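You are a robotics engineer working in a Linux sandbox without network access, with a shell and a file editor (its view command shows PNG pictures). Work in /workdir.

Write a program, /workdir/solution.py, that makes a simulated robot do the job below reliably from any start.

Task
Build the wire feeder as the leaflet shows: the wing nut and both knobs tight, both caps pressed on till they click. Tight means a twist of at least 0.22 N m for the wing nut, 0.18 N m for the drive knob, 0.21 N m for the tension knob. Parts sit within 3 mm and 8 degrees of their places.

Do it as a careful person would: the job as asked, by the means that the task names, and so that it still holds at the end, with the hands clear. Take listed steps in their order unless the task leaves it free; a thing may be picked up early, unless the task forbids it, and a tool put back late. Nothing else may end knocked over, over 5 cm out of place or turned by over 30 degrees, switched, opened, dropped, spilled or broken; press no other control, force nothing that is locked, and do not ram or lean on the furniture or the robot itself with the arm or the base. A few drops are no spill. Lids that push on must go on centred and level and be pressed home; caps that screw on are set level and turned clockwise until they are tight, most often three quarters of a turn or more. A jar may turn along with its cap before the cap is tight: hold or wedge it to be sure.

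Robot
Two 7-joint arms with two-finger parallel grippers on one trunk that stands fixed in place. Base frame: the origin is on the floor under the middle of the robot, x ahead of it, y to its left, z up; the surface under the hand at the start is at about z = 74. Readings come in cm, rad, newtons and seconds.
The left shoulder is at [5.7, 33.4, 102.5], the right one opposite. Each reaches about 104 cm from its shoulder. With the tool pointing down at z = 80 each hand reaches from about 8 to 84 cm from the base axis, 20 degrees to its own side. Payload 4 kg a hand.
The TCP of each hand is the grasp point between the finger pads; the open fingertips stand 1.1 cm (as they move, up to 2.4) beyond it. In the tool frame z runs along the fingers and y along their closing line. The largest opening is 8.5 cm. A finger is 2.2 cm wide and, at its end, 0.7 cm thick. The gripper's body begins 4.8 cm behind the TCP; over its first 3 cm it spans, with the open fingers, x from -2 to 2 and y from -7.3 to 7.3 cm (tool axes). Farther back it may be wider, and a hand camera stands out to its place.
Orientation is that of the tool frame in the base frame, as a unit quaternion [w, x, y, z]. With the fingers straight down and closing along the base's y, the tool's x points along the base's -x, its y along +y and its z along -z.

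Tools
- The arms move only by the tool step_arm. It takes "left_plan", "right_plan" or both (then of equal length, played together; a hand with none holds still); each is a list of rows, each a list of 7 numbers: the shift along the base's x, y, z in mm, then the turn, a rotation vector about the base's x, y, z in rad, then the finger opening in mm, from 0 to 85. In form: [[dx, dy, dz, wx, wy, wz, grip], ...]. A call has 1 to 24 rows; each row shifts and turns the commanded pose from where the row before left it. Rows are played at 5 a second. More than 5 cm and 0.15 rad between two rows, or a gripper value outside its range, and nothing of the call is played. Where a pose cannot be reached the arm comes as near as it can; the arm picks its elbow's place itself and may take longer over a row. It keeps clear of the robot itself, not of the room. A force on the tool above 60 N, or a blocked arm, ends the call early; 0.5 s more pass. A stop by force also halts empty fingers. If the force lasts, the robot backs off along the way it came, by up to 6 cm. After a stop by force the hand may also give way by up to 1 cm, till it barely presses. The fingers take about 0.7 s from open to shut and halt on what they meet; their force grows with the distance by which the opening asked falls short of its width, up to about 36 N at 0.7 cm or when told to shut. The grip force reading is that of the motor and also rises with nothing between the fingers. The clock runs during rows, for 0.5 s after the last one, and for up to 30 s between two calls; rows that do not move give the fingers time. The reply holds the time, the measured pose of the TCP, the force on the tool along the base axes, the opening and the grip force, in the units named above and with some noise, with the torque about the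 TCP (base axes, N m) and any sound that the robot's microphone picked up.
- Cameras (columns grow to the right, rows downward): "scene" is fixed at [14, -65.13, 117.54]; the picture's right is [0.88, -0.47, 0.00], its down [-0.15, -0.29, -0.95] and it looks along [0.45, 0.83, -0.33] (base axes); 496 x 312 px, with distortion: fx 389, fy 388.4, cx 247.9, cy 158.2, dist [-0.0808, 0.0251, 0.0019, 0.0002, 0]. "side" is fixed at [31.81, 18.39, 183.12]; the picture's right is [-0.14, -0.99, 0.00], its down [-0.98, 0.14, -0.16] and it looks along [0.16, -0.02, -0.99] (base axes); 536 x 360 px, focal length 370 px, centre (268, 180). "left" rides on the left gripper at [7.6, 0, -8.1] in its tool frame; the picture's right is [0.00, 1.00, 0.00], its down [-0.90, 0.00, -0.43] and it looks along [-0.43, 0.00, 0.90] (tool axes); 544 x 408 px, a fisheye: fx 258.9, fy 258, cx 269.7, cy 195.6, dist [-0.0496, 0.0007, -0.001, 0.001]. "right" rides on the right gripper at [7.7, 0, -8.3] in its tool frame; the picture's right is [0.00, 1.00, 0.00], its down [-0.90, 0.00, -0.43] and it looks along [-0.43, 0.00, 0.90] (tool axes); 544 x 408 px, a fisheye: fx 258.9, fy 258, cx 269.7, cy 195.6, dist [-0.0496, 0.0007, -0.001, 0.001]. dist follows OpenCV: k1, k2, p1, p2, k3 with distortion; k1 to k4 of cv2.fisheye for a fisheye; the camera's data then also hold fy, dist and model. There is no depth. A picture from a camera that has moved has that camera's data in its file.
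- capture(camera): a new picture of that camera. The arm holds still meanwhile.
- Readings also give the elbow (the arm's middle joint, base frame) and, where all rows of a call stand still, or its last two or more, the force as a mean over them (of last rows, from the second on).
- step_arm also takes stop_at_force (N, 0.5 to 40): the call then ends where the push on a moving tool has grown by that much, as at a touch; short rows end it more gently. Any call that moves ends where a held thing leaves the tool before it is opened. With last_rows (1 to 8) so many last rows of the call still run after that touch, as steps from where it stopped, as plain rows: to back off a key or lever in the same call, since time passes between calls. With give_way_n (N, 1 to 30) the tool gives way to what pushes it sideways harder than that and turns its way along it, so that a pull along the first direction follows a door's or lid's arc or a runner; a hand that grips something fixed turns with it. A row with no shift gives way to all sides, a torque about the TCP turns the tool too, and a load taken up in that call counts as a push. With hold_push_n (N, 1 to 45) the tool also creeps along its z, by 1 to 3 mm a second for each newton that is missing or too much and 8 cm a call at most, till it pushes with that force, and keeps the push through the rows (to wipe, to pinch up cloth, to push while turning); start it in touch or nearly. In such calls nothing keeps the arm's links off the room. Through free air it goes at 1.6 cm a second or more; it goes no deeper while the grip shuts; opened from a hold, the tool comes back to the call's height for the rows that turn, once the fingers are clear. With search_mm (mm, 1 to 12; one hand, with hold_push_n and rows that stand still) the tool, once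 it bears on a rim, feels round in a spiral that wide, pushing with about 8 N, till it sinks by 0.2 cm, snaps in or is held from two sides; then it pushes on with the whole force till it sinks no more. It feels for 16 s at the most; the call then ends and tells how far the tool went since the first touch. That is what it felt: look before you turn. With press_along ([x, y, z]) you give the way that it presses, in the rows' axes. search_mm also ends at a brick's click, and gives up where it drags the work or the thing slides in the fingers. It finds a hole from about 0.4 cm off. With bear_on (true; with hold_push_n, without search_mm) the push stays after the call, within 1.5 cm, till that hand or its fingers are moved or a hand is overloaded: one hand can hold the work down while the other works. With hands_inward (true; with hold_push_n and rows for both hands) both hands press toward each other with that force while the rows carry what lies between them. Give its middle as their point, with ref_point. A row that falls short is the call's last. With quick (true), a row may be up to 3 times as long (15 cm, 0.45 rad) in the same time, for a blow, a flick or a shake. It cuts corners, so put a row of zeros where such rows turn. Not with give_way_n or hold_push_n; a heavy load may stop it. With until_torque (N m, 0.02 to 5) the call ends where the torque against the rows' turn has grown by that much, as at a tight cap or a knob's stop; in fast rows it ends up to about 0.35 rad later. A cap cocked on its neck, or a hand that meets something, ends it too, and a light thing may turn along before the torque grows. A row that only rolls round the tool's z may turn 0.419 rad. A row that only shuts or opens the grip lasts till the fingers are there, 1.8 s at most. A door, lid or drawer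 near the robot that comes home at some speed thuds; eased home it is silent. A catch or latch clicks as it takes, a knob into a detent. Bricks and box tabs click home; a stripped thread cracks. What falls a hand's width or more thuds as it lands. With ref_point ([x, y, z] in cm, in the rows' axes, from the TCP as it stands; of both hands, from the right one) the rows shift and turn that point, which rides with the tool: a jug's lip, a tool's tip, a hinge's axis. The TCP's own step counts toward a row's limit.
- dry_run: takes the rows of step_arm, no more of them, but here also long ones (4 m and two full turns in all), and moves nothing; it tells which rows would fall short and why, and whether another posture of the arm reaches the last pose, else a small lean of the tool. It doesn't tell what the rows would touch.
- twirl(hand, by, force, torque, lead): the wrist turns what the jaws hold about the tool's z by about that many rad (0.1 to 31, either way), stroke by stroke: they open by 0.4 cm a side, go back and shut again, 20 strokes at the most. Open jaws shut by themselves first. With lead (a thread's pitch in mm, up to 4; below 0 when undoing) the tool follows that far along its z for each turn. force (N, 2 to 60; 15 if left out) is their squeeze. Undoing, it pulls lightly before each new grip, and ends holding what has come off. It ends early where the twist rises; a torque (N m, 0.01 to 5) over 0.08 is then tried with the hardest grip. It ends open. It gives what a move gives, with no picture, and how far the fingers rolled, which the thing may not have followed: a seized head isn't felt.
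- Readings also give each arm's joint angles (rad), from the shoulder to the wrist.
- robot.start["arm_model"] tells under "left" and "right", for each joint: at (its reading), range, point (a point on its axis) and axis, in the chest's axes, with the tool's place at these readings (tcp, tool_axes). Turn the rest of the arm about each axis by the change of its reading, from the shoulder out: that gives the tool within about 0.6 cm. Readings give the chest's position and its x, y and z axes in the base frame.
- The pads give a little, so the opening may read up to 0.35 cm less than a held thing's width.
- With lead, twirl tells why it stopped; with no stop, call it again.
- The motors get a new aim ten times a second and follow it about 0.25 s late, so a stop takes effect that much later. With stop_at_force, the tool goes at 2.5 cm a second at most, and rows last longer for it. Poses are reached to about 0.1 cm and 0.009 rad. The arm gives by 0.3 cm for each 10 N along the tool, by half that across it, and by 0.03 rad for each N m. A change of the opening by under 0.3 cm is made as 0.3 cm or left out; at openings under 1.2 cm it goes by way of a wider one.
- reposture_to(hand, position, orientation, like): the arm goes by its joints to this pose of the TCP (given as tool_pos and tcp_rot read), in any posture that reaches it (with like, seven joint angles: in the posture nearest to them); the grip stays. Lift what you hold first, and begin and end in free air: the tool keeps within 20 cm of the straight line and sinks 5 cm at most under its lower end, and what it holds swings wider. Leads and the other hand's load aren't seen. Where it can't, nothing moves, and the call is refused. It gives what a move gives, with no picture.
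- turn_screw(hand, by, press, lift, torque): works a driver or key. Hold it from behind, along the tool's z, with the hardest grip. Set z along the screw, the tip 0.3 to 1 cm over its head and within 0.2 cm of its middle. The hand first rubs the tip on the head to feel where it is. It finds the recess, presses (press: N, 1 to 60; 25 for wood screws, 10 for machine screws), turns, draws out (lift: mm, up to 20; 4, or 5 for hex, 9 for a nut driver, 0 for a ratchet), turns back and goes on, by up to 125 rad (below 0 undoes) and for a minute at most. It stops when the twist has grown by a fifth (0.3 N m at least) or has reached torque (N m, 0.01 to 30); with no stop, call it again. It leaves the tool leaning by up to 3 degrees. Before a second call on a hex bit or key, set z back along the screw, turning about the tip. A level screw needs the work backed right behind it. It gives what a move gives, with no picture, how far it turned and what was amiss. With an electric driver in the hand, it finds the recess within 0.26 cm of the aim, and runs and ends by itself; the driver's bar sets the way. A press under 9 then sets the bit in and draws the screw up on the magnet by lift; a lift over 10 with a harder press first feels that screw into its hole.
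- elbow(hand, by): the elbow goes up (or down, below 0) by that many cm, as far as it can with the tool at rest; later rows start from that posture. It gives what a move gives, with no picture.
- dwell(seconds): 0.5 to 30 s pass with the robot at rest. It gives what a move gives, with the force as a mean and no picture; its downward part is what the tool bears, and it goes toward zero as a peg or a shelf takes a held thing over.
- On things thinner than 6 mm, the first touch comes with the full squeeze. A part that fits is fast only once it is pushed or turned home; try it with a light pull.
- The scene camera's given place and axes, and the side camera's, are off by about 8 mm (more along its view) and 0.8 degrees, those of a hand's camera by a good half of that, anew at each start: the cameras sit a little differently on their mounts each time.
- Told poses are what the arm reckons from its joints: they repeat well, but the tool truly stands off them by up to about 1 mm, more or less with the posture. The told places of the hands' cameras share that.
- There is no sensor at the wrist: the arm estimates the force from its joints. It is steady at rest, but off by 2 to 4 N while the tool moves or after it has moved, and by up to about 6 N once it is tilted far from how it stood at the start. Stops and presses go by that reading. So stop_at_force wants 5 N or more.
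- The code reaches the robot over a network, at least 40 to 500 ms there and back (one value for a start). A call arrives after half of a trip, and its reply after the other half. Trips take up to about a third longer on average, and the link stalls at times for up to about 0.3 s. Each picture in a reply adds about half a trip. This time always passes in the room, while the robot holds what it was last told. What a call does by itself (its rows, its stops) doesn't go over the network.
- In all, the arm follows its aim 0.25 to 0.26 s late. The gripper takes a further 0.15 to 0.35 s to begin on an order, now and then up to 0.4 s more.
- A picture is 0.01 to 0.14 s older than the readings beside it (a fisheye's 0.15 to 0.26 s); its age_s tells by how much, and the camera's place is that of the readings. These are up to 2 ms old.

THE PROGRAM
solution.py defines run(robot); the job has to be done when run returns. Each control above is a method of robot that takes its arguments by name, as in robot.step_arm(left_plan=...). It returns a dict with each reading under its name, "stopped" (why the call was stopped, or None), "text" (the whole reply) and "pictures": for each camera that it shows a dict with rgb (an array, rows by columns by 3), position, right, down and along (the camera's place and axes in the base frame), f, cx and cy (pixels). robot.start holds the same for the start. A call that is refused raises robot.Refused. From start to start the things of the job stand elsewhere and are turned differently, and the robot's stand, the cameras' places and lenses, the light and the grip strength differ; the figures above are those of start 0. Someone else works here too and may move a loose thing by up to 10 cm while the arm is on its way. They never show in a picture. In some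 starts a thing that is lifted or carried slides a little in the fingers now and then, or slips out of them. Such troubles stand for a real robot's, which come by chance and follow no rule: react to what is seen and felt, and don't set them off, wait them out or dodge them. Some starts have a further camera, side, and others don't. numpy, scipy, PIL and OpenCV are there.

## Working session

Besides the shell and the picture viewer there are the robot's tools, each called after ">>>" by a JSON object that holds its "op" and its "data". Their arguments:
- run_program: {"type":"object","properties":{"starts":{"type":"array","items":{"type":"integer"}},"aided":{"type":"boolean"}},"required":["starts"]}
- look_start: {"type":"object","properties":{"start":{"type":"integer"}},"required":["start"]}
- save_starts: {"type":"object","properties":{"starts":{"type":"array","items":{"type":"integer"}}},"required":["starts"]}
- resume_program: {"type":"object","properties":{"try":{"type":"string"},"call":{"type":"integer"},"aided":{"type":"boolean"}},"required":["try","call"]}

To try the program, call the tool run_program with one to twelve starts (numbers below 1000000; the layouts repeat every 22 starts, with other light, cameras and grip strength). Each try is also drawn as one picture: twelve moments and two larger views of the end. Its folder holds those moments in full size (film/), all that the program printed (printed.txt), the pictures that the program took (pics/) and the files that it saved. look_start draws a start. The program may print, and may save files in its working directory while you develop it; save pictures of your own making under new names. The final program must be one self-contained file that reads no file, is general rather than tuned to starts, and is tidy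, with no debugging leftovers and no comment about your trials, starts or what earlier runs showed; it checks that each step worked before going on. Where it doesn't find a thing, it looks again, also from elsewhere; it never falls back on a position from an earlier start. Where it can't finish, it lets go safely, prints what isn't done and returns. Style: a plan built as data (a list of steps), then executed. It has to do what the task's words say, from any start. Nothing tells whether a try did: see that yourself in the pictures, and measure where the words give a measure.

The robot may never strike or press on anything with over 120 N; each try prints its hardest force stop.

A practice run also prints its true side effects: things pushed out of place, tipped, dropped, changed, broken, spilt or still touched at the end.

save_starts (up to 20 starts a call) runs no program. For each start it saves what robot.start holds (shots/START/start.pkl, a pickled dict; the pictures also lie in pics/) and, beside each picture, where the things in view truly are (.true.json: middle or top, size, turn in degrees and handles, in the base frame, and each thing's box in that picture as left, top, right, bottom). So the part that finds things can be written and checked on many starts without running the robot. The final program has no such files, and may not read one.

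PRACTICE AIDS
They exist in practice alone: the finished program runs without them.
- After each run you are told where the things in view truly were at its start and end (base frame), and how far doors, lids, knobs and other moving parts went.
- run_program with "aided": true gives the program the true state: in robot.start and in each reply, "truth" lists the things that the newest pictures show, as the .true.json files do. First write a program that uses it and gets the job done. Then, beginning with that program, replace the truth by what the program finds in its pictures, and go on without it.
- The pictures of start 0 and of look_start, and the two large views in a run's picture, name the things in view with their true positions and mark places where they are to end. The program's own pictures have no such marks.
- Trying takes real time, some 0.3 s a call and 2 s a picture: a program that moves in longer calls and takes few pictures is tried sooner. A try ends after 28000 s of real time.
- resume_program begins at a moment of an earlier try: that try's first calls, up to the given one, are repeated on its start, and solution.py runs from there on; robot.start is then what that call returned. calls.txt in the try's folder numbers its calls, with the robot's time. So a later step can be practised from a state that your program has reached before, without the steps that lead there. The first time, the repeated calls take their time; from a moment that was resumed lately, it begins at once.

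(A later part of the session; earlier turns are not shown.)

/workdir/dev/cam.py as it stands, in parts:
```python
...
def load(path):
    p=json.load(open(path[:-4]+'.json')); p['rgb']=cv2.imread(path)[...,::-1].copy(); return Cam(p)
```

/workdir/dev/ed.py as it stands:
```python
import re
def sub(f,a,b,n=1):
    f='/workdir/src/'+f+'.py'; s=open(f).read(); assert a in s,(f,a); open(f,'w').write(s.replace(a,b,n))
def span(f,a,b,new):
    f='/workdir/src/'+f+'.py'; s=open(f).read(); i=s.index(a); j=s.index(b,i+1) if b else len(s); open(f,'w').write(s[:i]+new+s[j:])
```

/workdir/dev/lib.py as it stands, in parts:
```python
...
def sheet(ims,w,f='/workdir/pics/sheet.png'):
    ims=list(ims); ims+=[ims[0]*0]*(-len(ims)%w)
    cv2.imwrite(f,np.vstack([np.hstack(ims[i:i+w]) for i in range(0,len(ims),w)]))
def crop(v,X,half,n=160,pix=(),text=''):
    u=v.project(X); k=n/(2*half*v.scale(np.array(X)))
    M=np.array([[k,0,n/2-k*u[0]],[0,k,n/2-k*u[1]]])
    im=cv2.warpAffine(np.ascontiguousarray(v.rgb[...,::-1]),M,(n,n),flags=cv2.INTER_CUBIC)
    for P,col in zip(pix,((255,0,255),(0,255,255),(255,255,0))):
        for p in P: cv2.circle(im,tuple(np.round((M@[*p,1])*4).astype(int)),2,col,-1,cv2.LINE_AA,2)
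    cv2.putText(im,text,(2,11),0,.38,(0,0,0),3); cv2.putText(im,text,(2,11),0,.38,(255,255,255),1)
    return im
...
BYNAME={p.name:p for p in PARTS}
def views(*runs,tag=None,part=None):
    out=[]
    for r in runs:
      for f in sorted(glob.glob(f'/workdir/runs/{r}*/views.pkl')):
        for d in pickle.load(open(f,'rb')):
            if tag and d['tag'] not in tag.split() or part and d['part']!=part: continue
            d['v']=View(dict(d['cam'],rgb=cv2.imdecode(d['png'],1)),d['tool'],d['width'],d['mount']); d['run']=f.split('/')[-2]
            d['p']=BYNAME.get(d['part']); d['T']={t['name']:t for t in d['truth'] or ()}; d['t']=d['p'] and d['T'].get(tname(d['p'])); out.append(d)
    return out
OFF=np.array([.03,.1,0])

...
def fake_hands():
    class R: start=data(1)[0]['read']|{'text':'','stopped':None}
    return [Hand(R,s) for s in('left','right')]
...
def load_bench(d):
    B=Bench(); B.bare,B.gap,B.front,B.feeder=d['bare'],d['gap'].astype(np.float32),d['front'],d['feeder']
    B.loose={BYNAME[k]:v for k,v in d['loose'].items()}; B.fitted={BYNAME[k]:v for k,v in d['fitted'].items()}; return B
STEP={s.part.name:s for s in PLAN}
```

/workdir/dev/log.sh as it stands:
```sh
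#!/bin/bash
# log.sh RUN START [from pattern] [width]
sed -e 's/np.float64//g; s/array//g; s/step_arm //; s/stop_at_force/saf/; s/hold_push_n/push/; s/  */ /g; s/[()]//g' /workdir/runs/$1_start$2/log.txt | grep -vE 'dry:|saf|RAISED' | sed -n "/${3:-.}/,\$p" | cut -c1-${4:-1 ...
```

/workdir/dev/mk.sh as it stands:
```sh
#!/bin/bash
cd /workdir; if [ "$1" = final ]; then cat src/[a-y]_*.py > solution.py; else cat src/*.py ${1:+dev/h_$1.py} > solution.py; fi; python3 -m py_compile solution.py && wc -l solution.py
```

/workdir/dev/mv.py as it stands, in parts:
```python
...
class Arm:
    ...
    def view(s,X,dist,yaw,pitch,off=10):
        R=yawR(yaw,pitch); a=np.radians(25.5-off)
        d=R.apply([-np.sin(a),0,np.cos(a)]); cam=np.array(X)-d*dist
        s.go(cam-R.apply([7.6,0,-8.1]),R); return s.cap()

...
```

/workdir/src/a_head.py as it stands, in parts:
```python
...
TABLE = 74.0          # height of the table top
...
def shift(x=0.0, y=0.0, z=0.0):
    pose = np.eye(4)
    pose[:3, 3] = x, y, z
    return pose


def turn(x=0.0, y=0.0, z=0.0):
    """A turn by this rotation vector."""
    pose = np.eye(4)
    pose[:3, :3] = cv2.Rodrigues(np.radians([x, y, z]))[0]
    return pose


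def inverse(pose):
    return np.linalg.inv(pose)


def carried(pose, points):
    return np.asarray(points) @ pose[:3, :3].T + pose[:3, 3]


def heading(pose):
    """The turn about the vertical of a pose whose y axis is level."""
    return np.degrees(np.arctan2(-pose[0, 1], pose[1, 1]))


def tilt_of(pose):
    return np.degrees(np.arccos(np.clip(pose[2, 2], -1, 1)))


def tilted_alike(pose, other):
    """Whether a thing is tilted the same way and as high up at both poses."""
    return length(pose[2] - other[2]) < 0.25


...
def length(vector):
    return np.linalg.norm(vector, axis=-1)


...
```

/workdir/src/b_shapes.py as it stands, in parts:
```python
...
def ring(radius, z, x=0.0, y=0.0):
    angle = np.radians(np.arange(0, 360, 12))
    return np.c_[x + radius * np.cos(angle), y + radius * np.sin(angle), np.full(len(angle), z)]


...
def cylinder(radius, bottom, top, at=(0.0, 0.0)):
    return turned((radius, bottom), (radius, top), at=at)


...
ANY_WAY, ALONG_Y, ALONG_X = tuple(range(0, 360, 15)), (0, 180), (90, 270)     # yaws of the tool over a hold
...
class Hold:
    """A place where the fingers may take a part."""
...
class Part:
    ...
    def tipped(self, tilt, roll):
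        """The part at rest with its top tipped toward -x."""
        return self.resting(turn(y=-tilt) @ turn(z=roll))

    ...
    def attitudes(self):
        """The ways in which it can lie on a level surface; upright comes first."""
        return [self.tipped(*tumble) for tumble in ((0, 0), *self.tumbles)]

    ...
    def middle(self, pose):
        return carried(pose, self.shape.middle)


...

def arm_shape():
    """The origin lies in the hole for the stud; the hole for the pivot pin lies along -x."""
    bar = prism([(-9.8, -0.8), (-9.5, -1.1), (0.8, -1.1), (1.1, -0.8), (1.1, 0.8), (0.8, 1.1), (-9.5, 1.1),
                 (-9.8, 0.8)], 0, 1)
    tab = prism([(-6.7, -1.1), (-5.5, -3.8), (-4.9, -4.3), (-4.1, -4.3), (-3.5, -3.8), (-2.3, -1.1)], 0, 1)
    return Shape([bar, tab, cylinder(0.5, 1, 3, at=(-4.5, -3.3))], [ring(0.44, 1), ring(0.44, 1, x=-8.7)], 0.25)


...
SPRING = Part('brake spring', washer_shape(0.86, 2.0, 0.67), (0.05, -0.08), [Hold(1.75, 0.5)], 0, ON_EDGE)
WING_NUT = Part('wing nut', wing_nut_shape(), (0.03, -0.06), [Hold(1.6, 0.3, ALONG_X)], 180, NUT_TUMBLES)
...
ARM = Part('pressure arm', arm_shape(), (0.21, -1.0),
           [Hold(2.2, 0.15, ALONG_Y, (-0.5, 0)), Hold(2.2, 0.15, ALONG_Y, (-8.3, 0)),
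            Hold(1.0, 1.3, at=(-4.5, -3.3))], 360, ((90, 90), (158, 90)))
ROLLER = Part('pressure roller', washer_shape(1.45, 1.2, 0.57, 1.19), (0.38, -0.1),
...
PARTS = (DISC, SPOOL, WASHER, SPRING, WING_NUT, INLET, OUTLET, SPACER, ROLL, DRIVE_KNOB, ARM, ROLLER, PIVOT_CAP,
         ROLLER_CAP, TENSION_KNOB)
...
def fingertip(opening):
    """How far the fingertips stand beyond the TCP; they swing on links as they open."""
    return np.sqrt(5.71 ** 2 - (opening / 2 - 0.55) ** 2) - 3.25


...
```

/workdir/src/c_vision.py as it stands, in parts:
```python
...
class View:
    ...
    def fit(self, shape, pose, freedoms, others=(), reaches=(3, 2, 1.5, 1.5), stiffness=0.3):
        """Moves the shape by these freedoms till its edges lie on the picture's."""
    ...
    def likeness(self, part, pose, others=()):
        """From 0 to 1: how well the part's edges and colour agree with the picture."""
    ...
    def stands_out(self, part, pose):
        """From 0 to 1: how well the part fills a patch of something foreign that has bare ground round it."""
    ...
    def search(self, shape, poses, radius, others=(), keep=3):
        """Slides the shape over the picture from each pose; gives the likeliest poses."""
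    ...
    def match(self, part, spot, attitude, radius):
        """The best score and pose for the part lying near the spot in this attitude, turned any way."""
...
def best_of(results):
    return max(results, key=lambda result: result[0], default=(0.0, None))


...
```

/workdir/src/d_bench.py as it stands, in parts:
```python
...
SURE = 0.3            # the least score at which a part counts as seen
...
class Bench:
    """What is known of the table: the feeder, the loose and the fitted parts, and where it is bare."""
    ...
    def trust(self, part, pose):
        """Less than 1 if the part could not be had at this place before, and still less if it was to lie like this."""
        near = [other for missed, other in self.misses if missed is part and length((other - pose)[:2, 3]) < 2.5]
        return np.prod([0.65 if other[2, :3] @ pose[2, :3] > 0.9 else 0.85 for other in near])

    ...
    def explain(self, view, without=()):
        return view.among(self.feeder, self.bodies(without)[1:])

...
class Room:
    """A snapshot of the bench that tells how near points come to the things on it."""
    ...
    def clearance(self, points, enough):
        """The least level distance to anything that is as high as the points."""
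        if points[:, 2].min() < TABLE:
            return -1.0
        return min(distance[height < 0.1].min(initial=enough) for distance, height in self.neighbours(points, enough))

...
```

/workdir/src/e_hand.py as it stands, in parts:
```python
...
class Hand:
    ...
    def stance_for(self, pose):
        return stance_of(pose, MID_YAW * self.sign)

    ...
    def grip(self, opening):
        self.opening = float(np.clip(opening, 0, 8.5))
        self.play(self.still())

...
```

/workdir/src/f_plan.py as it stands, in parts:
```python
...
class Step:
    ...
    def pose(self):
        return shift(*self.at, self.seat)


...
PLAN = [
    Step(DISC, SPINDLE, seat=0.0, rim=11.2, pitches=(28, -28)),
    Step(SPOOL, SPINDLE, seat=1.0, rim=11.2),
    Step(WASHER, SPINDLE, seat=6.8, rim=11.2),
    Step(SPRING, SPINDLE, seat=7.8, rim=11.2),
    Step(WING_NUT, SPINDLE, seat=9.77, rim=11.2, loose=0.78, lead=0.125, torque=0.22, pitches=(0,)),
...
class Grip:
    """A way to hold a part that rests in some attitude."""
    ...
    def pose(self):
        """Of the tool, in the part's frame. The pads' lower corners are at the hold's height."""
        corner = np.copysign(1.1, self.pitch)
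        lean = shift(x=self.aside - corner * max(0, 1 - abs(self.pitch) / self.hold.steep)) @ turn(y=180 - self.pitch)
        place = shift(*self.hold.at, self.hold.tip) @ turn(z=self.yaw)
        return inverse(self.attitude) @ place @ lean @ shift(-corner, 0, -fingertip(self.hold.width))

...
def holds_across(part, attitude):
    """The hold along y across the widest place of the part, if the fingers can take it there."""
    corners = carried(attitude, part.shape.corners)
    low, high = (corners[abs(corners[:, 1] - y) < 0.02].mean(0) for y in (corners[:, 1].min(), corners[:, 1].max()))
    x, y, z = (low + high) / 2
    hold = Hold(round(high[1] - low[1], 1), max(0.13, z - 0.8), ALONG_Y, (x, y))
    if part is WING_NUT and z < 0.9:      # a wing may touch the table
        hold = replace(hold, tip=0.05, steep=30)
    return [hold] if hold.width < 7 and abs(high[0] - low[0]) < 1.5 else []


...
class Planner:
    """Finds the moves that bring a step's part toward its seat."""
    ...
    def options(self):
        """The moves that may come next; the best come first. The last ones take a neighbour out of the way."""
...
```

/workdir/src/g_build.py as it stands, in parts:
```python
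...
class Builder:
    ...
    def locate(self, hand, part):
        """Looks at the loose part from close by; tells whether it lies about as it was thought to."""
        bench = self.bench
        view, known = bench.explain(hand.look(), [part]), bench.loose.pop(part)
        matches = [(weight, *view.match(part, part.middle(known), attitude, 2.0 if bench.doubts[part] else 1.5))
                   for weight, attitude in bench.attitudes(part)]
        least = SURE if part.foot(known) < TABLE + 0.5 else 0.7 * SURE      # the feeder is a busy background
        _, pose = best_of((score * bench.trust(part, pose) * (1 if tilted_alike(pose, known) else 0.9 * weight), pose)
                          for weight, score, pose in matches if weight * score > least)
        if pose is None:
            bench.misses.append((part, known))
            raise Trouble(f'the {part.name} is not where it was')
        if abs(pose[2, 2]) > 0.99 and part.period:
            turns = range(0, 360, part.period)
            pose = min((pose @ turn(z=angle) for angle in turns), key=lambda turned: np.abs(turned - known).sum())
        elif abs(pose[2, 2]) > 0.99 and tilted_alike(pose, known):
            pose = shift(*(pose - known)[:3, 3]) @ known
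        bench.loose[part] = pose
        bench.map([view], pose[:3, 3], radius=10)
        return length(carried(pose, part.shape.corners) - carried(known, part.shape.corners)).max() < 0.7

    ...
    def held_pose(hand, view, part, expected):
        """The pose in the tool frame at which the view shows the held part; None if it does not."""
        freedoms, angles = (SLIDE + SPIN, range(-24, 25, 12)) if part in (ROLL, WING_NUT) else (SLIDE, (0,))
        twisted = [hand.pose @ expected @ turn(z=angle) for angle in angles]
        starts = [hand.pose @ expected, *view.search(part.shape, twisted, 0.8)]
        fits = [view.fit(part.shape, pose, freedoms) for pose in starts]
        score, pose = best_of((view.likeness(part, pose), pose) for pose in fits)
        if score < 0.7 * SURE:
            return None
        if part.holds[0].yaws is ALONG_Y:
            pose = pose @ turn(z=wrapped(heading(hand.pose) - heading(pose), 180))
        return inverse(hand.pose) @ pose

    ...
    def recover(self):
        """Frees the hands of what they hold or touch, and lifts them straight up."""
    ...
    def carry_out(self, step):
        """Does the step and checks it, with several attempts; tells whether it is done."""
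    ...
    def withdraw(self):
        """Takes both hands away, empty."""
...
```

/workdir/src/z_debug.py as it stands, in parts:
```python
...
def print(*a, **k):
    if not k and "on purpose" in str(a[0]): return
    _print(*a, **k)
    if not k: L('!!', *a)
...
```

```bash
cd /workdir; dev/log.sh 035 114 'SPOOL' 190 | grep -vE 'creep|twist|until_torque|on_pin|MOVE FAILED|survey|dry|inserted|turnings' | awk '/INLET/{s=1} /PRESSURE ARM/{s=0} !s' | sed -n '1,86p' | grep -vE 'take True|held 0.[4-9]|SPRING|WASHER' | cut -c1-175
```

```text
 194.9 #79 SPOOL plan 0.4s left final cost 0.6 [ 58.49 40.19 80.99 135. 0. ] [ 57.06 21.46 86.71 119.91 0. ] 
 202.0 #82 locate 0s True 0.8 [58.54 40.11 76.9 ] 0 -0 TRUE [58.5, 40.2, 76.9] yaw -67.0 tilt 0
 211.9 #88 {} [58.48, 40.03, 87.09] F [-0.7, 0.1, -1.3] Tz 0.01 w 0.0 STOP stopped in row 4 left hand: the held thing left the tool; the commanded pose is now the measured one
 211.9 #88 !! the spool slipped out of the fingers
 278.2 #119 sight 12 views 13s missing [] 
 278.2 #119 found spool 1 False [59.16, 40.29, 76.9 ], 0 TRUE [59.1, 40.3, 76.9] yaw -64.0 tilt 0
 300.1 #122 SPOOL plan 0.3s left final cost 0.6 [ 59.16 40.29 80.99 120. 0. ] [ 56.99 21.57 86.71 120.12 0. ] 
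 304.3 #124 locate 1s True 0.76 [59.18 40.19 76.9 ] 0 -0 TRUE [59.1, 40.3, 76.9] yaw -64.0 tilt 0
 316.9 #132 {} [59.23, 40.17, 86.98] F [1.2, -1.6, 1.6] Tz 0.06 w 0.0 STOP stopped in row 4 left hand: the held thing left the tool; the commanded pose is now the measured one
 316.9 #132 !! the spool slipped out of the fingers
 442.3 #187 sight 20 views 24s missing [] 
 442.3 #187 found spool 2 False [60.51, 40.04, 76.9 ], 0 TRUE [60.5, 40.0, 76.9] yaw -65.0 tilt 0
 475.7 #190 SPOOL plan 0.4s left final cost 0.7 [ 60.51 40.04 80.99 180. 0. ] [ 57.03 21.57 86.71 134.91 0. ] 
 481.4 #192 locate 1s True 0.79 [60.57 40.05 76.9 ] 0 -0 TRUE [60.5, 40.0, 76.9] yaw -65.0 tilt 0
 500.6 #202 aim plate [ 0.02 -0. 0. 0.07] [ 56.99 21.59 86.79 134.87 -0.11] at [-0.03 0.08 10.61 0.1 -0.03] part [57.02 21.65 93.23]
 514.2 #206 {'push': 8, 'search_mm': 4} [56.99, 21.4, 86.9] F [0.0, -1.1, -2.6] Tz 0.08 w 3.37 STOP the left tool went since the first touch: [-0.02, -0.11, -0.97] stopped in 
 525.8 #214 locate 0s True 0.82 [71.26 35.84 74.5 ] 0 -0 TRUE [71.2, 35.9, 74.5] yaw 108.0 tilt 0
 542.3 #224 aim plate [0. 0.01 0. 0.03] [ 56.96 21.59 88.03 134.97 -0.19] at [-0.08 0.04 4.78 0. -0. ] part [56.96 21.61 90.8 ]
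 556.5 #232 locate 0s True 0.73 [78.5 22.71 75. ] 0 -0 TRUE [78.4, 22.7, 75.0] yaw 40.0 tilt 0
 573.6 #242 aim plate [ 0.01 -0.04 0. -0.08] [ 56.69 21.68 89.63 150.06 -10.04] at [ 0.01 -0.01 3.77 0.03 -0.28] part [57.08 21.51 91.29]
 580.9 #247 WING NUT plan 1.2s left stage ROUGH wing nut cost 4.4 [ 72.37 -0.57 76.54 155.65 -10. ] [ 74.55 0.65 76.55 135. -10. ] 
 587.8 #249 locate 1s True 0.52 [72.87 -0.65 74.8 ] 90 5 TRUE [72.8, -0.7, 74.8] yaw -85.0 tilt 90
 601.0 #256 !! the wing nut slipped out of the fingers
 671.0 #289 sight 12 views 17s missing [] 
 671.0 #289 found wing nut 1 False [73.42, -1.12, 74.8 ], 90 TRUE [73.4, -1.3, 74.8] yaw -23.0 tilt 90
 671.0 #290 WING NUT plan 0.4s right stage cost 7.6 [ 72.83 -2.5 76.39 -113.04 -50. ] [ 56.15 -9.14 76.79 -15. 33. ] 
 696.9 #292 locate 1s True 0.61 [73.43 -1.2 74.8 ] 90 67 TRUE [73.4, -1.3, 74.8] yaw -23.0 tilt 90
 708.1 #298 take False w 4.88
 708.1 #299 WING NUT plan 0.4s right stage cost 7.5 [ 72.84 -2.58 76.39 -113.05 -50. ] [ 55.7 -8.21 76.79 -240. 33. ] 
 711.1 #302 locate 1s False 0.37 [74.77 0.56 75. ] 180 106 TRUE [74.9, 0.7, 75.0] yaw 4.0 tilt 0
 721.4 #305 WING NUT plan 0.8s left stage ROUGH wing nut cost 4.6 [ 74.23 0.56 77.33 180.74 -20. ] [ 74.53 0.77 77.34 150. -20. ] 
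 729.9 #308 locate 1s True 0.53 [75.12 0.69 75. ] 180 94 TRUE [74.9, 0.7, 75.0] yaw 4.0 tilt 0
 743.1 #316 take False w 2.29
 743.1 #317 WING NUT plan 0.4s left stage cost 5.1 [ 75.07 1.34 76.54 274.19 40. ] [ 56.11 -7.8 76.46 210. -50. ] [ 56.01 -7.86 76.32 210. -57. ]
 751.9 #320 locate 1s False 0.25 [75.15 0.62 75. ] 0 77 TRUE [75.1, 0.6, 75.0] yaw -11.0 tilt 0
 751.9 #321 WING NUT plan 0.9s left stage cost 3.5 [ 74.9 0.68 76.91 167.19 -10. ] [ 57.43 -4.25 76.92 105. -10. ] 
 763.2 #324 locate 1s True 0.47 [75.27 0.59 75. ] 0 78 TRUE [75.1, 0.6, 75.0] yaw -11.0 tilt 0
 787.6 #335 WING NUT plan 0.0s left final cost 6.0 [ 57.5 -4.5 76.75 105. 0. ] [57.03 21.59 92.02 -0.05 0. ] 
 790.9 #338 locate 1s True 0.6 [57.52 -4.39 75. ] 0 16 TRUE [57.5, -4.3, 75.0] yaw -74.0 tilt 0
 809.0 #348 held 0.33 [-0.34, 0.46, 0. ], [57.43, 22. , 91.56], -66.1 TRUE [57.2, 21.7, 91.7] yaw 172.0 tilt 0
 809.0 #348 !! the wing nut has shifted in the fingers
 952.9 #411 sight 20 views 21s missing [] 
 952.9 #411 found wing nut 1 False [55.03, 33.16, 75. ], 0 TRUE [55.0, 33.1, 75.0] yaw -54.0 tilt 0
 985.8 #414 WING NUT plan 0.0s left final cost 4.7 [ 55.03 33.16 76.75 126.21 0. ] [ 57.01 21.56 92.02 179.94 0. ] 
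 990.0 #416 locate 1s False 0.42 [55.34 32.75 75. ] 180 40 TRUE [55.0, 33.1, 75.0] yaw -54.0 tilt 0
 990.0 #417 WING NUT plan 0.1s left stage cost 4.1 [ 55.84 33.17 76.54 219.72 40. ] [ 55.81 36.3 76.46 150. -50. ] [ 55.71 36.36 76.32 150. -57. ]
 997.7 #419 locate 1s False 0.27 [55.91 33.79 75. ] 180 118 TRUE [55.0, 33.1, 75.0] yaw -54.0 tilt 0
 997.7 #420 WING NUT plan 0.1s left stage cost 4.5 [ 56.89 34.31 77.24 207.68 40. ] [ 56.06 36.16 76.91 150. -50. ] [ 55.61 36.42 76.39 150. -57. ]
1001.3 #422 locate 1s True 0.29 [56.04 33.68 75. ] 180 123 TRUE [55.0, 33.1, 75.0] yaw -54.0 tilt 0
1013.7 #428 !! the fingers did not find the wing nut
1263.2 #534 sight 40 views 114s missing [] 
1263.2 #534 found wing nut 2 False [54.74, 33.05, 75. ], 0 TRUE [54.7, 33.0, 75.0] yaw -59.0 tilt 0
1303.5 #538 WING NUT plan 0.1s left final cost 5.7 [ 54.74 33.05 76.75 120.24 0. ] [ 57.02 21.56 92.02 179.94 0. ] 
1308.8 #541 locate 3s False 0.34 [54.83 32.81 75.67] 150 -148 TRUE [54.7, 33.0, 75.0] yaw -59.0 tilt 0
1308.8 #542 WING NUT plan 0.1s left stage cost 2.5 [ 54.51 33.31 77.93 122.45 -30. ] [48.7 32.54 77.46 30. 30. ] [48.2 32.25 76.79 30. 33. ]
1316.8 #545 locate 3s True 0.42 [54.62 33.2 75.67] 150 -150 TRUE [54.7, 33.0, 75.0] yaw -59.0 tilt 0
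1330.1 #551 !! the fingers did not find the wing nut
1575.7 #656 sight 40 views 121s missing [] 
1575.7 #656 found wing nut 3 False [54.77, 33.05, 75. ], 0 TRUE [54.7, 33.0, 75.0] yaw -59.0 tilt 0
1614.6 #659 WING NUT plan 0.0s left final cost 6.3 [ 54.77 33.05 76.75 120.32 0. ] [57.03 21.54 92.02 -0.02 0. ] 
1620.1 #662 locate 3s True 0.28 [54.77 32.97 75. ] 0 32 TRUE [54.7, 33.0, 75.0] yaw -59.0 tilt 0
1640.4 #672 aim plate [-0.02 0.02 0. 0.06] [56.94 21.51 92.04 -0.74 -0.1 ] at [0.08 0.03 1.05 0.06 0.1 ] part [57.09 21.59 91.32]
1646.1 #675 {'push': 8, 'search_mm': 4} [56.89, 21.48, 92.11] F [1.5, -0.9, 1.5] Tz 0.13 w 1.67 STOP the left tool went since the first touch: [-0.07, 0.0, -0.59] stopped in r
1930.1 #852 tightened 6.36 TRUE [57.0, 21.5, 89.6] yaw 100.0 tilt 0
```

```bash
cd /workdir; dev/log.sh 035 114 'PRESSURE ARM' 190 | grep -vE 'MOVE FAILED|survey' | sed -n '1,12p'; cat > /tmp/v.py <<'EOF'
exec(open('/workdir/dev/lib.py').read())
D=[d for d in views('035_start114',tag='locate take aim',part='wing nut')]
ims=[]
for d in D:
    v,t=d['v'],d['t']
    if not t: continue
    ims.append(crop(v,np.array(t['centre']),3.2,200,text='%d %s %s'%(d['n'],d['tag'],t['tilt'])))
sheet(ims[:18],6)
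EOF
python3 /tmp/v.py
```

```text
2325.2 #1073 PRESSURE ARM plan 0.0s left final cost 4.4 [71.09 4.89 76.58 86.57 0. ] [61.9 3.08 81.3 89.98 0. ] 
2333.6 #1076 locate 0s True 0.82 [69.69 8.78 75.5 ] 0 -93 TRUE [69.7, 8.8, 75.5] yaw -93.0 tilt 0
2341.3 #1081 held 0.82 [0.04, 0.01, 0. ], [69.68, 8.74, 75.5 ], -93.4 TRUE [69.7, 8.8, 75.5] yaw -94.0 tilt 0
2341.3 #1081 take True w 2.2
2343.7 #1082 {} [70.96, 4.94, 85.74] F [1.1, -1.0, 0.7] Tz 0.12 w 0.0 STOP stopped in row 5 left hand: the held thing left the tool; the commanded pose is now the measured one
2343.7 #1082 !! the pressure arm slipped out of the fingers
2411.7 #1113 sight 12 views 4s missing [] 
2411.7 #1113 found pressure arm 1 False [76.21, 5.1 , 74.94], 158 TRUE [76.2, 5.1, 74.8] yaw -90.0 tilt 153
2411.7 #1113 !! no way to take the pressure arm was found
2552.5 #1171 sight 20 views 49s missing [] 
2552.5 #1171 found pressure arm 2 False [76.2 , 5.18, 74.94], 158 TRUE [76.2, 5.1, 74.8] yaw -90.0 tilt 153
2552.5 #1171 !! no way to take the pressure arm was found
```

View /workdir/pics/sheet.png

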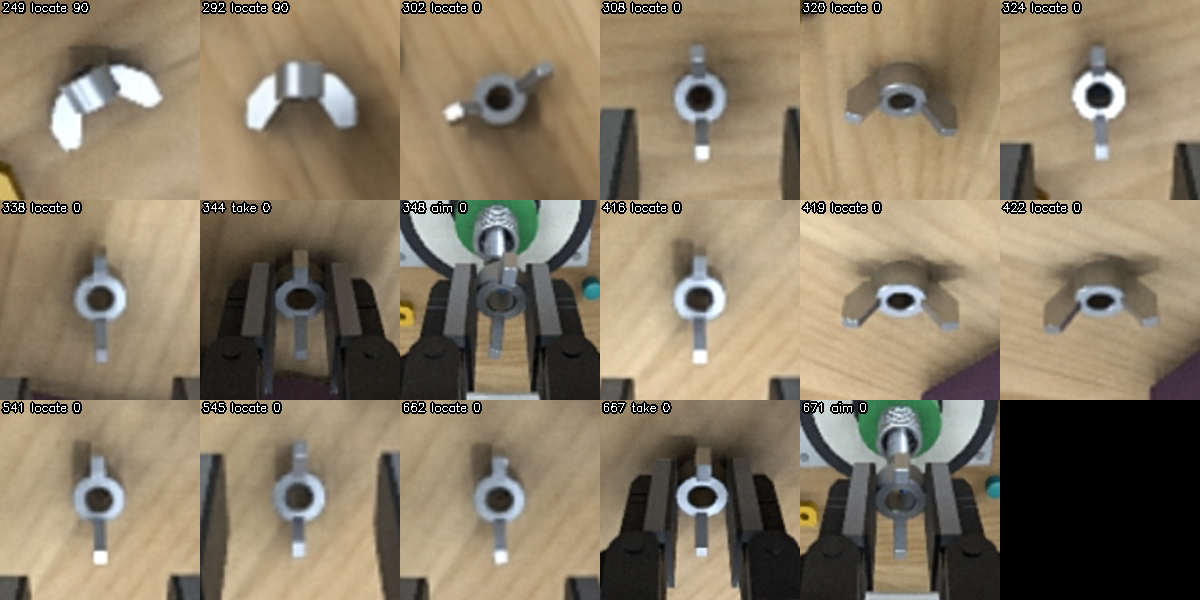

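```bash
cd /workdir; cat dev/h_x.py; cat > /tmp/t.py <<'EOF'
exec(open('/workdir/dev/lib.py').read())
ys=np.linspace(-4.3,-0.5,77); pts=np.array([(0,y,z) for y in ys for z in np.linspace(0,1,11)])
w=np.interp(pts[:,1],[-4.3,-3.8,-1.101,-1.1],[0.8,2.0,4.4,10.9])
for ty,dz,steep in((-3.0,0.8,60),(-3.2,0.8,60),(-3.3,1.1,40),(-3.2,1.0,60)):
  print(ty,dz,steep)
  for tilt in (158,153,90):
    A=ARM.tipped(tilt,90); x,y,z=carried(A,(-4.5,ty,0.5)); o=[]
    for yaw,ps in((0,(40,30,25,20,10,0,-20)),(180,(-50,-40,-30))):
      for p in ps:
        g=Grip(Hold(3.4,z-dz,ALONG_Y,(x,y),steep=steep),yaw,p,0,A); q=carried(inverse(g.pose),pts)
        m=(abs(q[:,0])<1.1)&(q[:,2]<fingertip(3.4))
        o.append('%d:%.1f'%(p,w[m].max()))
    print('  ',tilt,*o)
EOF
python3 /tmp/t.py
cat > dev/t_nut.py <<'EOF'
exec(open('/workdir/dev/lib.py').read())
out=[]
for d in views('030','033','034','035',tag='locate',part='wing nut'):
    v,t=d['v'],d['t']
    if not t or d['known'] is None or length(np.subtract(t['centre'],WING_NUT.middle(d['known'])))>2: continue
    B=Bench(); B.feeder=d['feeder']; B.fitted={BYNAME[k]:x for k,x in d['fitted'].items()}; B.explain(v)
    r=[v.match(WING_NUT,WING_NUT.middle(d['known']),a,2.0) for a in WING_NUT.attitudes]
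    sc=[x[0] for x in r]; i=int(np.argmax(sc)); ok=abs(tilt_of(WING_NUT.attitudes[i])-t['tilt'])<15
    j=min(range(6),key=lambda k:abs(tilt_of(WING_NUT.attitudes[k])-t['tilt'])-.01*sc[k]); P=r[j][1]
    out.append((t['tilt'],sc[j],max(s for k,s in enumerate(sc) if abs(tilt_of(WING_NUT.attitudes[k])-t['tilt'])>15)))
    if out[-1][1]<1.25*out[-1][2] or sc[j]<0.4: print(d['run'],d['n'],t['tilt'],np.array(sc),'like %.2f out %.2f err %.2f'%(v.likeness(WING_NUT,P),v.stands_out(WING_NUT,P),length(WING_NUT.middle(P)-t['centre'])))
print(len(out))
EOF
python3 dev/t_nut.py
```

```text
def _run(robot):
    b = Builder(robot); h = b.hands[0]
    def tr(w):
        t = [t for t in robot.capture(camera='left')['truth'] if t['name'] == 'pivot cap']; print(w, h.stance, t and (t[0]['centre'], t[0]['foot_top_z'], t[0]['tilt']))
    top = np.array([61.85, 11.3, 83.9, 135, 0]); tr('before')
    h.grip(3.2); h.move(raised(top, 2)); g = raised(top, -1.3); h.lower(g, 7); h.grip(0); print(h.width)
    for i in range(4):
        r = robot.step_arm(left_plan=[[0, 0, 1, 0, 0, 0, 0]] + [[0] * 7] * 2); print(r['left_tool_pos'], r['left_ft_force'], r['text'].split('\n')[-1][:80])
        if r['left_ft_force'][2] < -5: break
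    h.note(r); h.aim = h.pose; h.grip(3.2); h.move(raised(top, 4)); tr('pulled')
    h.grip(0); h.settle(raised(top, 1)); h.lower(raised(top, -.3), 7, .3)
    for f in (15, 30): h.push(f); print(f, h.stance, h.clicked)
    h.move(raised(top, 5)); h.grip(3); tr('pressed')
-3.0 0.8 60
   158 40:3.3 30:3.5 25:3.6 20:3.8 10:3.9 0:3.9 -20:3.6 -50:3.2 -40:3.3 -30:3.5
   153 40:3.2 30:3.4 25:3.6 20:3.7 10:3.8 0:3.9 -20:3.6 -50:3.1 -40:3.2 -30:3.4
   90 40:3.4 30:3.4 25:3.3 20:3.3 10:3.3 0:3.4 -20:3.3 -50:3.4 -40:3.4 -30:3.4
-3.2 0.8 60
   158 40:3.1 30:3.3 25:3.5 20:3.6 10:3.7 0:3.7 -20:3.4 -50:3.0 -40:3.1 -30:3.3
   153 40:3.1 30:3.2 25:3.4 20:3.6 10:3.6 0:3.7 -20:3.4 -50:2.9 -40:3.1 -30:3.2
   90 40:3.2 30:3.2 25:3.2 20:3.2 10:3.2 0:3.2 -20:3.2 -50:3.2 -40:3.2 -30:3.2
-3.3 1.1 40
   158 40:3.5 30:3.7 25:3.7 20:3.7 10:3.7 0:3.6 -20:3.2 -50:3.2 -40:3.5 -30:3.7
   153 40:3.4 30:3.6 25:3.7 20:3.7 10:3.7 0:3.7 -20:3.3 -50:3.2 -40:3.4 -30:3.6
   90 40:3.4 30:3.4 25:3.4 20:3.4 10:3.3 0:3.4 -20:3.4 -50:3.4 -40:3.4 -30:3.4
-3.2 1.0 60
   158 40:3.3 30:3.5 25:3.6 20:3.7 10:3.7 0:3.7 -20:3.4 -50:3.1 -40:3.3 -30:3.5
   153 40:3.2 30:3.4 25:3.6 20:3.6 10:3.7 0:3.8 -20:3.5 -50:3.1 -40:3.2 -30:3.4
   90 40:3.4 30:3.4 25:3.3 20:3.3 10:3.3 0:3.4 -20:3.3 -50:3.4 -40:3.4 -30:3.4
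030_start0 152 0 [0.61 0.24 0.26 0.26 0.28 0.52] like 0.70 out 0.87 err 0.07
030_start4 287 0 [0.58 0.24 0.32 0.26 0.37 0.58] like 0.68 out 0.85 err 0.19
030_start5 196 0 [0.58 0.25 0.26 0.25 0.25 0.51] like 0.65 out 0.90 err 0.11
030_start6 213 0 [0.51 0.31 0.3  0.31 0.45 0.41] like 0.71 out 0.72 err 0.06
030_start6 216 0 [0.6  0.27 0.25 0.28 0.36 0.56] like 0.68 out 0.88 err 0.01
033_start10 149 90 [0.21 0.49 0.45 0.39 0.36 0.4 ] like 0.54 out 0.90 err 0.12
033_start10 332 0 [0.55 0.2  0.23 0.24 0.23 0.49] like 0.67 out 0.83 err 0.13
033_start7 215 0 [0.62 0.24 0.29 0.22 0.25 0.52] like 0.73 out 0.84 err 0.02
033_start8 157 0 [0.59 0.27 0.32 0.28 0.36 0.51] like 0.71 out 0.84 err 0.05
033_start9 273 0 [0.6  0.37 0.38 0.31 0.46 0.48] like 0.75 out 0.80 err 0.22
033_start9 276 0 [0.5  0.09 0.27 0.12 0.31 0.52] like 0.58 out 0.85 err 0.15
034_start11 155 0 [0.55 0.39 0.34 0.33 0.47 0.48] like 0.70 out 0.79 err 0.12
034_start11 158 0 [0.61 0.25 0.27 0.26 0.33 0.53] like 0.70 out 0.86 err 0.18
034_start12 224 0 [0.52 0.26 0.3  0.28 0.36 0.54] like 0.62 out 0.83 err 0.23
034_start13 162 0 [0.61 0.29 0.33 0.33 0.37 0.59] like 0.71 out 0.86 err 0.04
034_start14 163 0 [0.64 0.26 0.32 0.26 0.39 0.57] like 0.72 out 0.89 err 0.06
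034_start15 294 123 [0.25 0.39 0.35 0.37 0.46 0.29] like 0.49 out 0.95 err 0.16
034_start15 316 0 [0.54 0.32 0.33 0.33 0.44 0.45] like 0.72 out 0.75 err 0.03
034_start15 319 0 [0.62 0.29 0.27 0.29 0.36 0.55] like 0.70 out 0.88 err 0.11
034_start15 439 0 [0.42 0.21 0.23 0.23 0.2  0.49] like 0.57 out 0.73 err 0.04
034_start15 447 0 [0.56 0.2  0.2  0.21 0.21 0.49] like 0.66 out 0.84 err 0.06
034_start15 452 0 [0.55 0.11 0.22 0.22 0.26 0.47] like 0.65 out 0.85 err 0.09
034_start15 466 0 [0.59 0.28 0.27 0.29 0.32 0.53] like 0.70 out 0.85 err 0.13
034_start15 586 0 [0.53 0.2  0.24 0.22 0.23 0.52] like 0.63 out 0.85 err 0.12
034_start17 199 0 [0.57 0.36 0.36 0.31 0.48 0.47] like 0.76 out 0.76 err 0.21
034_start17 202 0 [0.56 0.24 0.25 0.25 0.26 0.52] like 0.66 out 0.86 err 0.19
034_start18 213 0 [0.52 0.32 0.33 0.35 0.48 0.43] like 0.71 out 0.73 err 0.13
034_start18 216 0 [0.6  0.25 0.28 0.25 0.35 0.54] like 0.70 out 0.86 err 0.04
034_start19 203 0 [0.58 0.27 0.32 0.31 0.36 0.54] like 0.68 out 0.85 err 0.11
034_start8 197 0 [0.56 0.39 0.35 0.38 0.45 0.45] like 0.75 out 0.74 err 0.03
034_start8 200 0 [0.61 0.23 0.2  0.25 0.28 0.55] like 0.71 out 0.86 err 0.04
035_start110 152 0 [0.61 0.22 0.2  0.25 0.27 0.53] like 0.72 out 0.85 err 0.12
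035_start110 155 0 [0.62 0.25 0.21 0.26 0.21 0.54] like 0.73 out 0.85 err 0.09
035_start110 169 0 [0.63 0.28 0.31 0.29 0.36 0.56] like 0.73 out 0.87 err 0.15
035_start111 148 0 [0.61 0.26 0.29 0.26 0.35 0.56] like 0.70 out 0.87 err 0.09
035_start112 203 0 [0.61 0.27 0.3  0.27 0.38 0.56] like 0.70 out 0.88 err 0.19
035_start113 156 0 [0.6  0.29 0.26 0.31 0.37 0.55] like 0.70 out 0.86 err 0.17
035_start114 308 0 [0.68 0.12 0.3  0.26 0.35 0.63] like 0.75 out 0.90 err 0.07
035_start114 320 0 [0.38 0.34 0.31 0.29 0.24 0.3 ] like 0.61 out 0.63 err 0.06
035_start114 324 0 [0.65 0.31 0.29 0.32 0.27 0.62] like 0.74 out 0.89 err 0.17
035_start114 338 0 [0.6  0.24 0.26 0.24 0.35 0.54] like 0.72 out 0.84 err 0.10
035_start114 416 0 [0.56 0.26 0.27 0.27 0.33 0.54] like 0.66 out 0.85 err 0.11
035_start114 419 0 [0.34 0.2  0.27 0.3  0.3  0.32] like 0.59 out 0.58 err 0.06
035_start114 422 0 [0.3  0.29 0.25 0.24 0.11 0.34] like 0.55 out 0.54 err 0.05
035_start114 541 0 [0.62 0.23 0.26 0.25 0.31 0.57] like 0.72 out 0.85 err 0.09
035_start114 545 0 [0.67 0.34 0.31 0.32 0.3  0.66] like 0.75 out 0.89 err 0.12
035_start114 662 0 [0.6  0.3  0.29 0.24 0.35 0.54] like 0.72 out 0.84 err 0.08
035_start115 182 90 [0.19 0.52 0.44 0.53 0.43 0.26] like 0.58 out 0.92 err 0.17
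035_start115 204 0 [0.44 0.17 0.2  0.18 0.17 0.47] like 0.68 out 0.64 err 0.19
035_start115 208 0 [0.52 0.27 0.29 0.28 0.36 0.54] like 0.64 out 0.81 err 0.16
035_start115 221 0 [0.61 0.29 0.28 0.28 0.35 0.55] like 0.73 out 0.83 err 0.06
035_start116 265 0 [0.61 0.27 0.3  0.26 0.36 0.53] like 0.70 out 0.87 err 0.16
035_start117 150 0 [0.48 0.19 0.32 0.31 0.14 0.39] like 0.72 out 0.67 err 0.22
035_start117 153 0 [0.64 0.28 0.3  0.29 0.38 0.57] like 0.73 out 0.88 err 0.12
035_start118 151 0 [0.6  0.29 0.34 0.26 0.36 0.49] like 0.69 out 0.87 err 0.07
035_start119 159 0 [0.59 0.27 0.3  0.29 0.37 0.55] like 0.70 out 0.85 err 0.03
035_start120 138 90 [0.22 0.49 0.42 0.42 0.31 0.4 ] like 0.54 out 0.91 err 0.44
035_start120 161 0 [0.6  0.22 0.28 0.24 0.28 0.51] like 0.73 out 0.82 err 0.21
035_start121 235 0 [0.35 0.21 0.19 0.14 0.23 0.3 ] like 0.64 out 0.55 err 0.05
035_start121 238 0 [0.54 0.24 0.25 0.25 0.28 0.49] like 0.72 out 0.76 err 0.09
109
```

```bash
cd /workdir; cat > /tmp/t.py <<'EOF'
import glob,pickle,collections,numpy as np
C=collections.defaultdict(collections.Counter)
for f in sorted(glob.glob('/workdir/runs/*/views.pkl')):
    try: V=pickle.load(open(f,'rb'))
    except Exception: continue
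    seen=set()
    for d in V:
        if d['tag']!='tour': continue
        for t in d['truth'] or ():
            if 'tilt' in t and t['tilt']>10:
                k=(t['name'],int(round(t['tilt']/10)*10),tuple(np.round(np.array(t['centre'])/4)))
                if k not in seen: seen.add(k); C[k[0]][(k[1],'F' if t['centre'][2]>78.8 else '')]+=1
for k,c in C.items(): print(k,' '.join('%d%s:%d'%(*a,n) for a,n in sorted(c.items())))
EOF
python3 /tmp/t.py
cat > dev/t_aim.py <<'EOF'
exec(open('/workdir/dev/lib.py').read())
class H: pass
rows=[]
for d in views('030','033','034','035',tag='aim'):
    v,t,p=d['v'],d['t'],d['p']
    if not t or d['held'] is None: continue
    h=H(); h.pose=d['tool']; E=h.pose@d['held']
    r=Builder.held_pose(h,v,p,d['held'])
    if r is None: print(d['run'],p.name,'None'); continue
    P=h.pose@r; tr=np.array(t['centre'])
    rows.append((p.name,*(p.middle(E)-tr)[:2],*(p.middle(P)-tr)[:2]))
    if length((P-E)[:3,3])>0.22: print(d['run'],d['n'],p.name,'exp-true',(p.middle(E)-tr),'seen-true',(p.middle(P)-tr),'like %.2f'%v.likeness(p,P))
for p in PARTS:
    a=np.array([r[1:] for r in rows if r[0]==p.name]); print(p.name,len(a),'rms exp %.2f seen %.2f'%(np.sqrt((a[:,:2]**2).sum(1).mean()),np.sqrt((a[:,2:]**2).sum(1).mean())))
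EOF
python3 dev/t_aim.py
```

```text
wing nut 90:66 120:8 180:2
outlet guide 40:1 90:5 180:1
roller cap 90:2 90F:2 180:4
brake disc 120:1 180:1
inlet guide 90:8 90F:1 180:1
drive knob 70:3 90:4 180F:1
tension knob 70:3 70F:1 90:2 90F:1 180:3
brake spring 90:2
shaft spacer 20F:1 90:1 180F:2
pressure arm 10F:2 20F:1 110:1 150:1
pressure roller 180F:1
pivot cap 90:1 180:1 180F:1
small wire spool 30F:1 90F:2 180:1
Still running in the background as job /tmp/bash_jobs.1000/bc60115aedbe (pid 8862).
```

```bash
cd /workdir; cat > /tmp/e.py <<'EOF'
exec(open('/workdir/dev/ed.py').read())
sub('f_plan', '''    corners = carried(attitude, part.shape.corners)
    low, high =''', '''    if part is ARM and abs(attitude[1, 0]) > 0.99:      # it is too long for the fingers, but its tab is not
        x, y, z = carried(attitude, ARM_TAB)
        return [Hold(3.45, z - 1.1, ALONG_Y, (x, y), steep=40)]
    corners = carried(attitude, part.shape.corners)
    low, high =''')
sub('b_shapes', "def arm_shape():", "ARM_TAB = (-4.5, -3.3, 0.5)     # the point in the arm's tab that lies under the roller's pin\n\n\ndef arm_shape():")
sub('b_shapes', "cylinder(0.5, 1, 3, at=(-4.5, -3.3))], [ring(0.44, 1)", "cylinder(0.5, 1, 3, ARM_TAB[:2])], [ring(0.44, 1)")
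sub('b_shapes', "Hold(1.0, 1.3, at=(-4.5, -3.3))]", "Hold(1.0, 1.3, at=ARM_TAB[:2])]")
sub('g_build', "score * bench.trust(part, pose) * (1 if tilted_alike(pose, known) else 0.9 * weight), pose)", "score * (1 if tilted_alike(pose, known) else 0.78 * weight), pose)")
EOF
python3 /tmp/e.py; python3 - <<'EOF'
s=open('/workdir/dev/lib.py').read()
s=s.replace("def views(*runs,tag=None,part=None):\n    out=[]\n","def views(*a,**k): return list(iviews(*a,**k))\ndef iviews(*runs,tag=None,part=None):\n")
s=s.replace("out.append(d)\n    return out\n","yield dict(d); del d['v']\n")
open('/workdir/dev/lib.py','w').write(s)
EOF
sed -i 's/in views(/in iviews(/' dev/t_aim.py dev/t_nut.py; timeout 500 python3 dev/t_aim.py
```

```text
030_start5 205 wing nut exp-true [ 0.05 -0.15 -0.08] seen-true [-0.11  0.01 -0.08] like 0.69
033_start10 131 brake spring exp-true [ 0.07 -0.02 -0.03] seen-true [-0.14  0.08 -0.03] like 0.70
035_start114 348 wing nut exp-true [-0.11 -0.15 -0.14] seen-true [ 0.23  0.3  -0.14] like 0.33
035_start117 447 drive knob exp-true [ 0.01  0.05 -0.32] seen-true [-0.15 -0.15 -0.32] like 0.76
035_start121 152 brake spring exp-true [ 0.24 -0.19  0.01] seen-true [ 0.   -0.18  0.01] like 0.67
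brake disc 29 rms exp 0.17 seen 0.17
spool 29 rms exp 0.15 seen 0.14
spool washer 29 rms exp 0.17 seen 0.15
brake spring 29 rms exp 0.20 seen 0.20
wing nut 30 rms exp 0.13 seen 0.15
inlet guide 29 rms exp 0.14 seen 0.15
outlet guide 29 rms exp 0.12 seen 0.12
shaft spacer 29 rms exp 0.17 seen 0.14
drive roll 29 rms exp 0.16 seen 0.15
drive knob 29 rms exp 0.16 seen 0.16
pressure arm 28 rms exp 0.14 seen 0.13
pressure roller 28 rms exp 0.13 seen 0.11
pivot cap 28 rms exp 0.13 seen 0.12
roller cap 28 rms exp 0.12 seen 0.13
tension knob 27 rms exp 0.16 seen 0.14
```

```bash
cd /workdir; cat > /tmp/e.py <<'EOF'
exec(open('/workdir/dev/ed.py').read())
span('g_build', "        twisted = [hand.pose @ expected @ turn(z=angle)", "        if score < 0.7 * SURE:", '''        start = hand.pose @ expected
        found = view.search(part.shape, [start @ turn(z=angle) for angle in angles], 0.8)
        fits = [view.fit(part.shape, pose, freedoms) for pose in (start, *found)]
        score, pose = best_of((view.likeness(part, pose) / (1 + 2 * length((pose - start)[:3, 3]) ** 2), pose)
                              for pose in fits)
''')
EOF
python3 /tmp/e.py; cat > /tmp/t.py <<'EOF'
exec(open('/workdir/dev/lib.py').read())
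class H: pass
for d in iviews('035_start114','035_start121',tag='aim'):
    v,t,p=d['v'],d['t'],d['p']
    if p not in (WING_NUT,SPRING): continue
    h=H(); h.pose=d['tool']; r=Builder.held_pose(h,v,p,d['held']); print(d['n'],p.name,r is not None and (p.middle(h.pose@r)-t['centre'],heading(h.pose@r),v.likeness(p,h.pose@r)),t['yaw'])
d=pickle.load(open('/workdir/runs/035_start114/benches.pkl','rb'))[0]; B=load_bench(d); H=fake_hands()
def show(m): return (m.hand.side,'ROUGH' if m.grip.rough else '',m.hand.stance_for(B.loose[ARM]@m.grip.pose),m.hand.stance_for(m.target@m.grip.pose),round(tilt_of(m.target)),m.then and (m.hand.stance_for(m.target@m.then.grip.pose),m.hand.stance_for(m.then.target@m.then.grip.pose),round(tilt_of(m.then.target))))
for m in islice(Planner(H,B,STEP['pressure arm'],np.random.default_rng(0),0).options(),3): print(*show(m))
P0=B.loose[ARM]; rng=np.random.default_rng(1); o=[]
for k in range(40):
    att=ARM.attitudes[1+k%2]; B.loose[ARM]=shift(rng.uniform(68,80),rng.uniform(2,14),TABLE)@turn(z=rng.uniform(0,360))@shift(*-ARM.middle(att)[:2])@att
    if Room(B,[ARM]).clearance(carried(B.loose[ARM],np.vstack(ARM.shape.skins))+(0,0,.01),1)<0: continue
    m=next(Planner(H,B,STEP['pressure arm'],rng,0).options(),None)
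    o.append('%d:%s'%(tilt_of(att),'FAIL' if m is None else 'rough' if m.grip.rough else '~' if m.then else 'one'))
print(*o)
EOF
python3 /tmp/t.py
```

```text
241 brake spring (array([ 0.19, -0.03,  0.02]), np.float64(-15.048998159868125), np.float64(0.6243419311689475)) 25.0
348 wing nut (array([-0.07, -0.17, -0.14]), np.float64(-91.62823454666619), np.float64(0.31791137197888497)) 172.0
671 wing nut (array([ 0.01,  0.05, -0.09]), np.float64(-90.02105654243877), np.float64(0.5028451886088393)) 178.0
152 brake spring (array([ 0.  , -0.18,  0.01]), np.float64(59.484391773292494), np.float64(0.6677955990039338)) -109.0
248 wing nut (array([-0.05, -0.05, -0.08]), np.float64(-90.98007607320051), np.float64(0.6523183364462789)) 179.0
right ROUGH [  77.09    5.25   77.98 -180.27  -20.  ] [  67.08   -3.61   77.99 -105.    -20.  ] 158 None
left ROUGH [ 75.97   5.55  76.36  89.73 -20.  ] [ 66.49  -4.48  76.37 150.   -20.  ] 158 None
left ROUGH [ 75.97   5.55  76.36  89.73 -20.  ] [ 66.5   -4.61  76.37 165.   -20.  ] 158 None
90:one 158:rough 90:~ 158:~ 90:~ 158:rough 90:~ 158:rough 90:one 90:one 158:rough 90:one 158:~ 90:~ 90:one 158:rough 90:~ 158:~ 158:rough 158:rough 158:rough 90:one 158:~ 90:~ 158:~ 90:one 158:rough 158:rough 90:one 90:~ 90:~
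```

```bash
cd /workdir; cat > dev/mkres.py <<'EOF'
# mkres.py RUN_startS N [last part]: harness that goes on from call N
import sys,pickle,numpy as np
V=[d for d in pickle.load(open(f'/workdir/runs/{sys.argv[1]}/views.pkl','rb')) if d['n']<=int(sys.argv[2])]
m={d['side']:d['mount'].tolist() for d in V}; d=V[-1]
open('/workdir/dev/h_res.py','w').write(f'''
def _run(robot):
    b = Builder(robot); N = {{p.name: p for p in PARTS}}
    for h in b.hands: h.mount = np.array({m}[h.side])
    b.bench.feeder = np.array({d['feeder'].tolist()})
    b.bench.fitted = {{N[k]: np.array(x) for k, x in { {k:x.tolist() for k,x in d['fitted'].items()} }.items()}}
    b.bench.gap[:] = 20
    todo = [s for s in PLAN if s.part not in b.bench.fitted]
    b.bench.doubts[todo[0].part] = 1
    b.recover()
    for s in todo[:{sys.argv[3] if len(sys.argv)>3 else 1}]:
        if not b.carry_out(s): print('Not done', s.part.name); break
    b.withdraw()
''')
EOF
python3 dev/mkres.py 035_start114 1082; dev/mk.sh res; sed -n '1080,1084p' runs/035_start114/calls.txt | cut -c1-150
```

```text
1959 solution.py
1080 2341.3 s step_arm
1081 2341.6 s capture
1082 2343.7 s step_arm
1083 2344.9 s step_arm
1084 2346.9 s step_arm
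```

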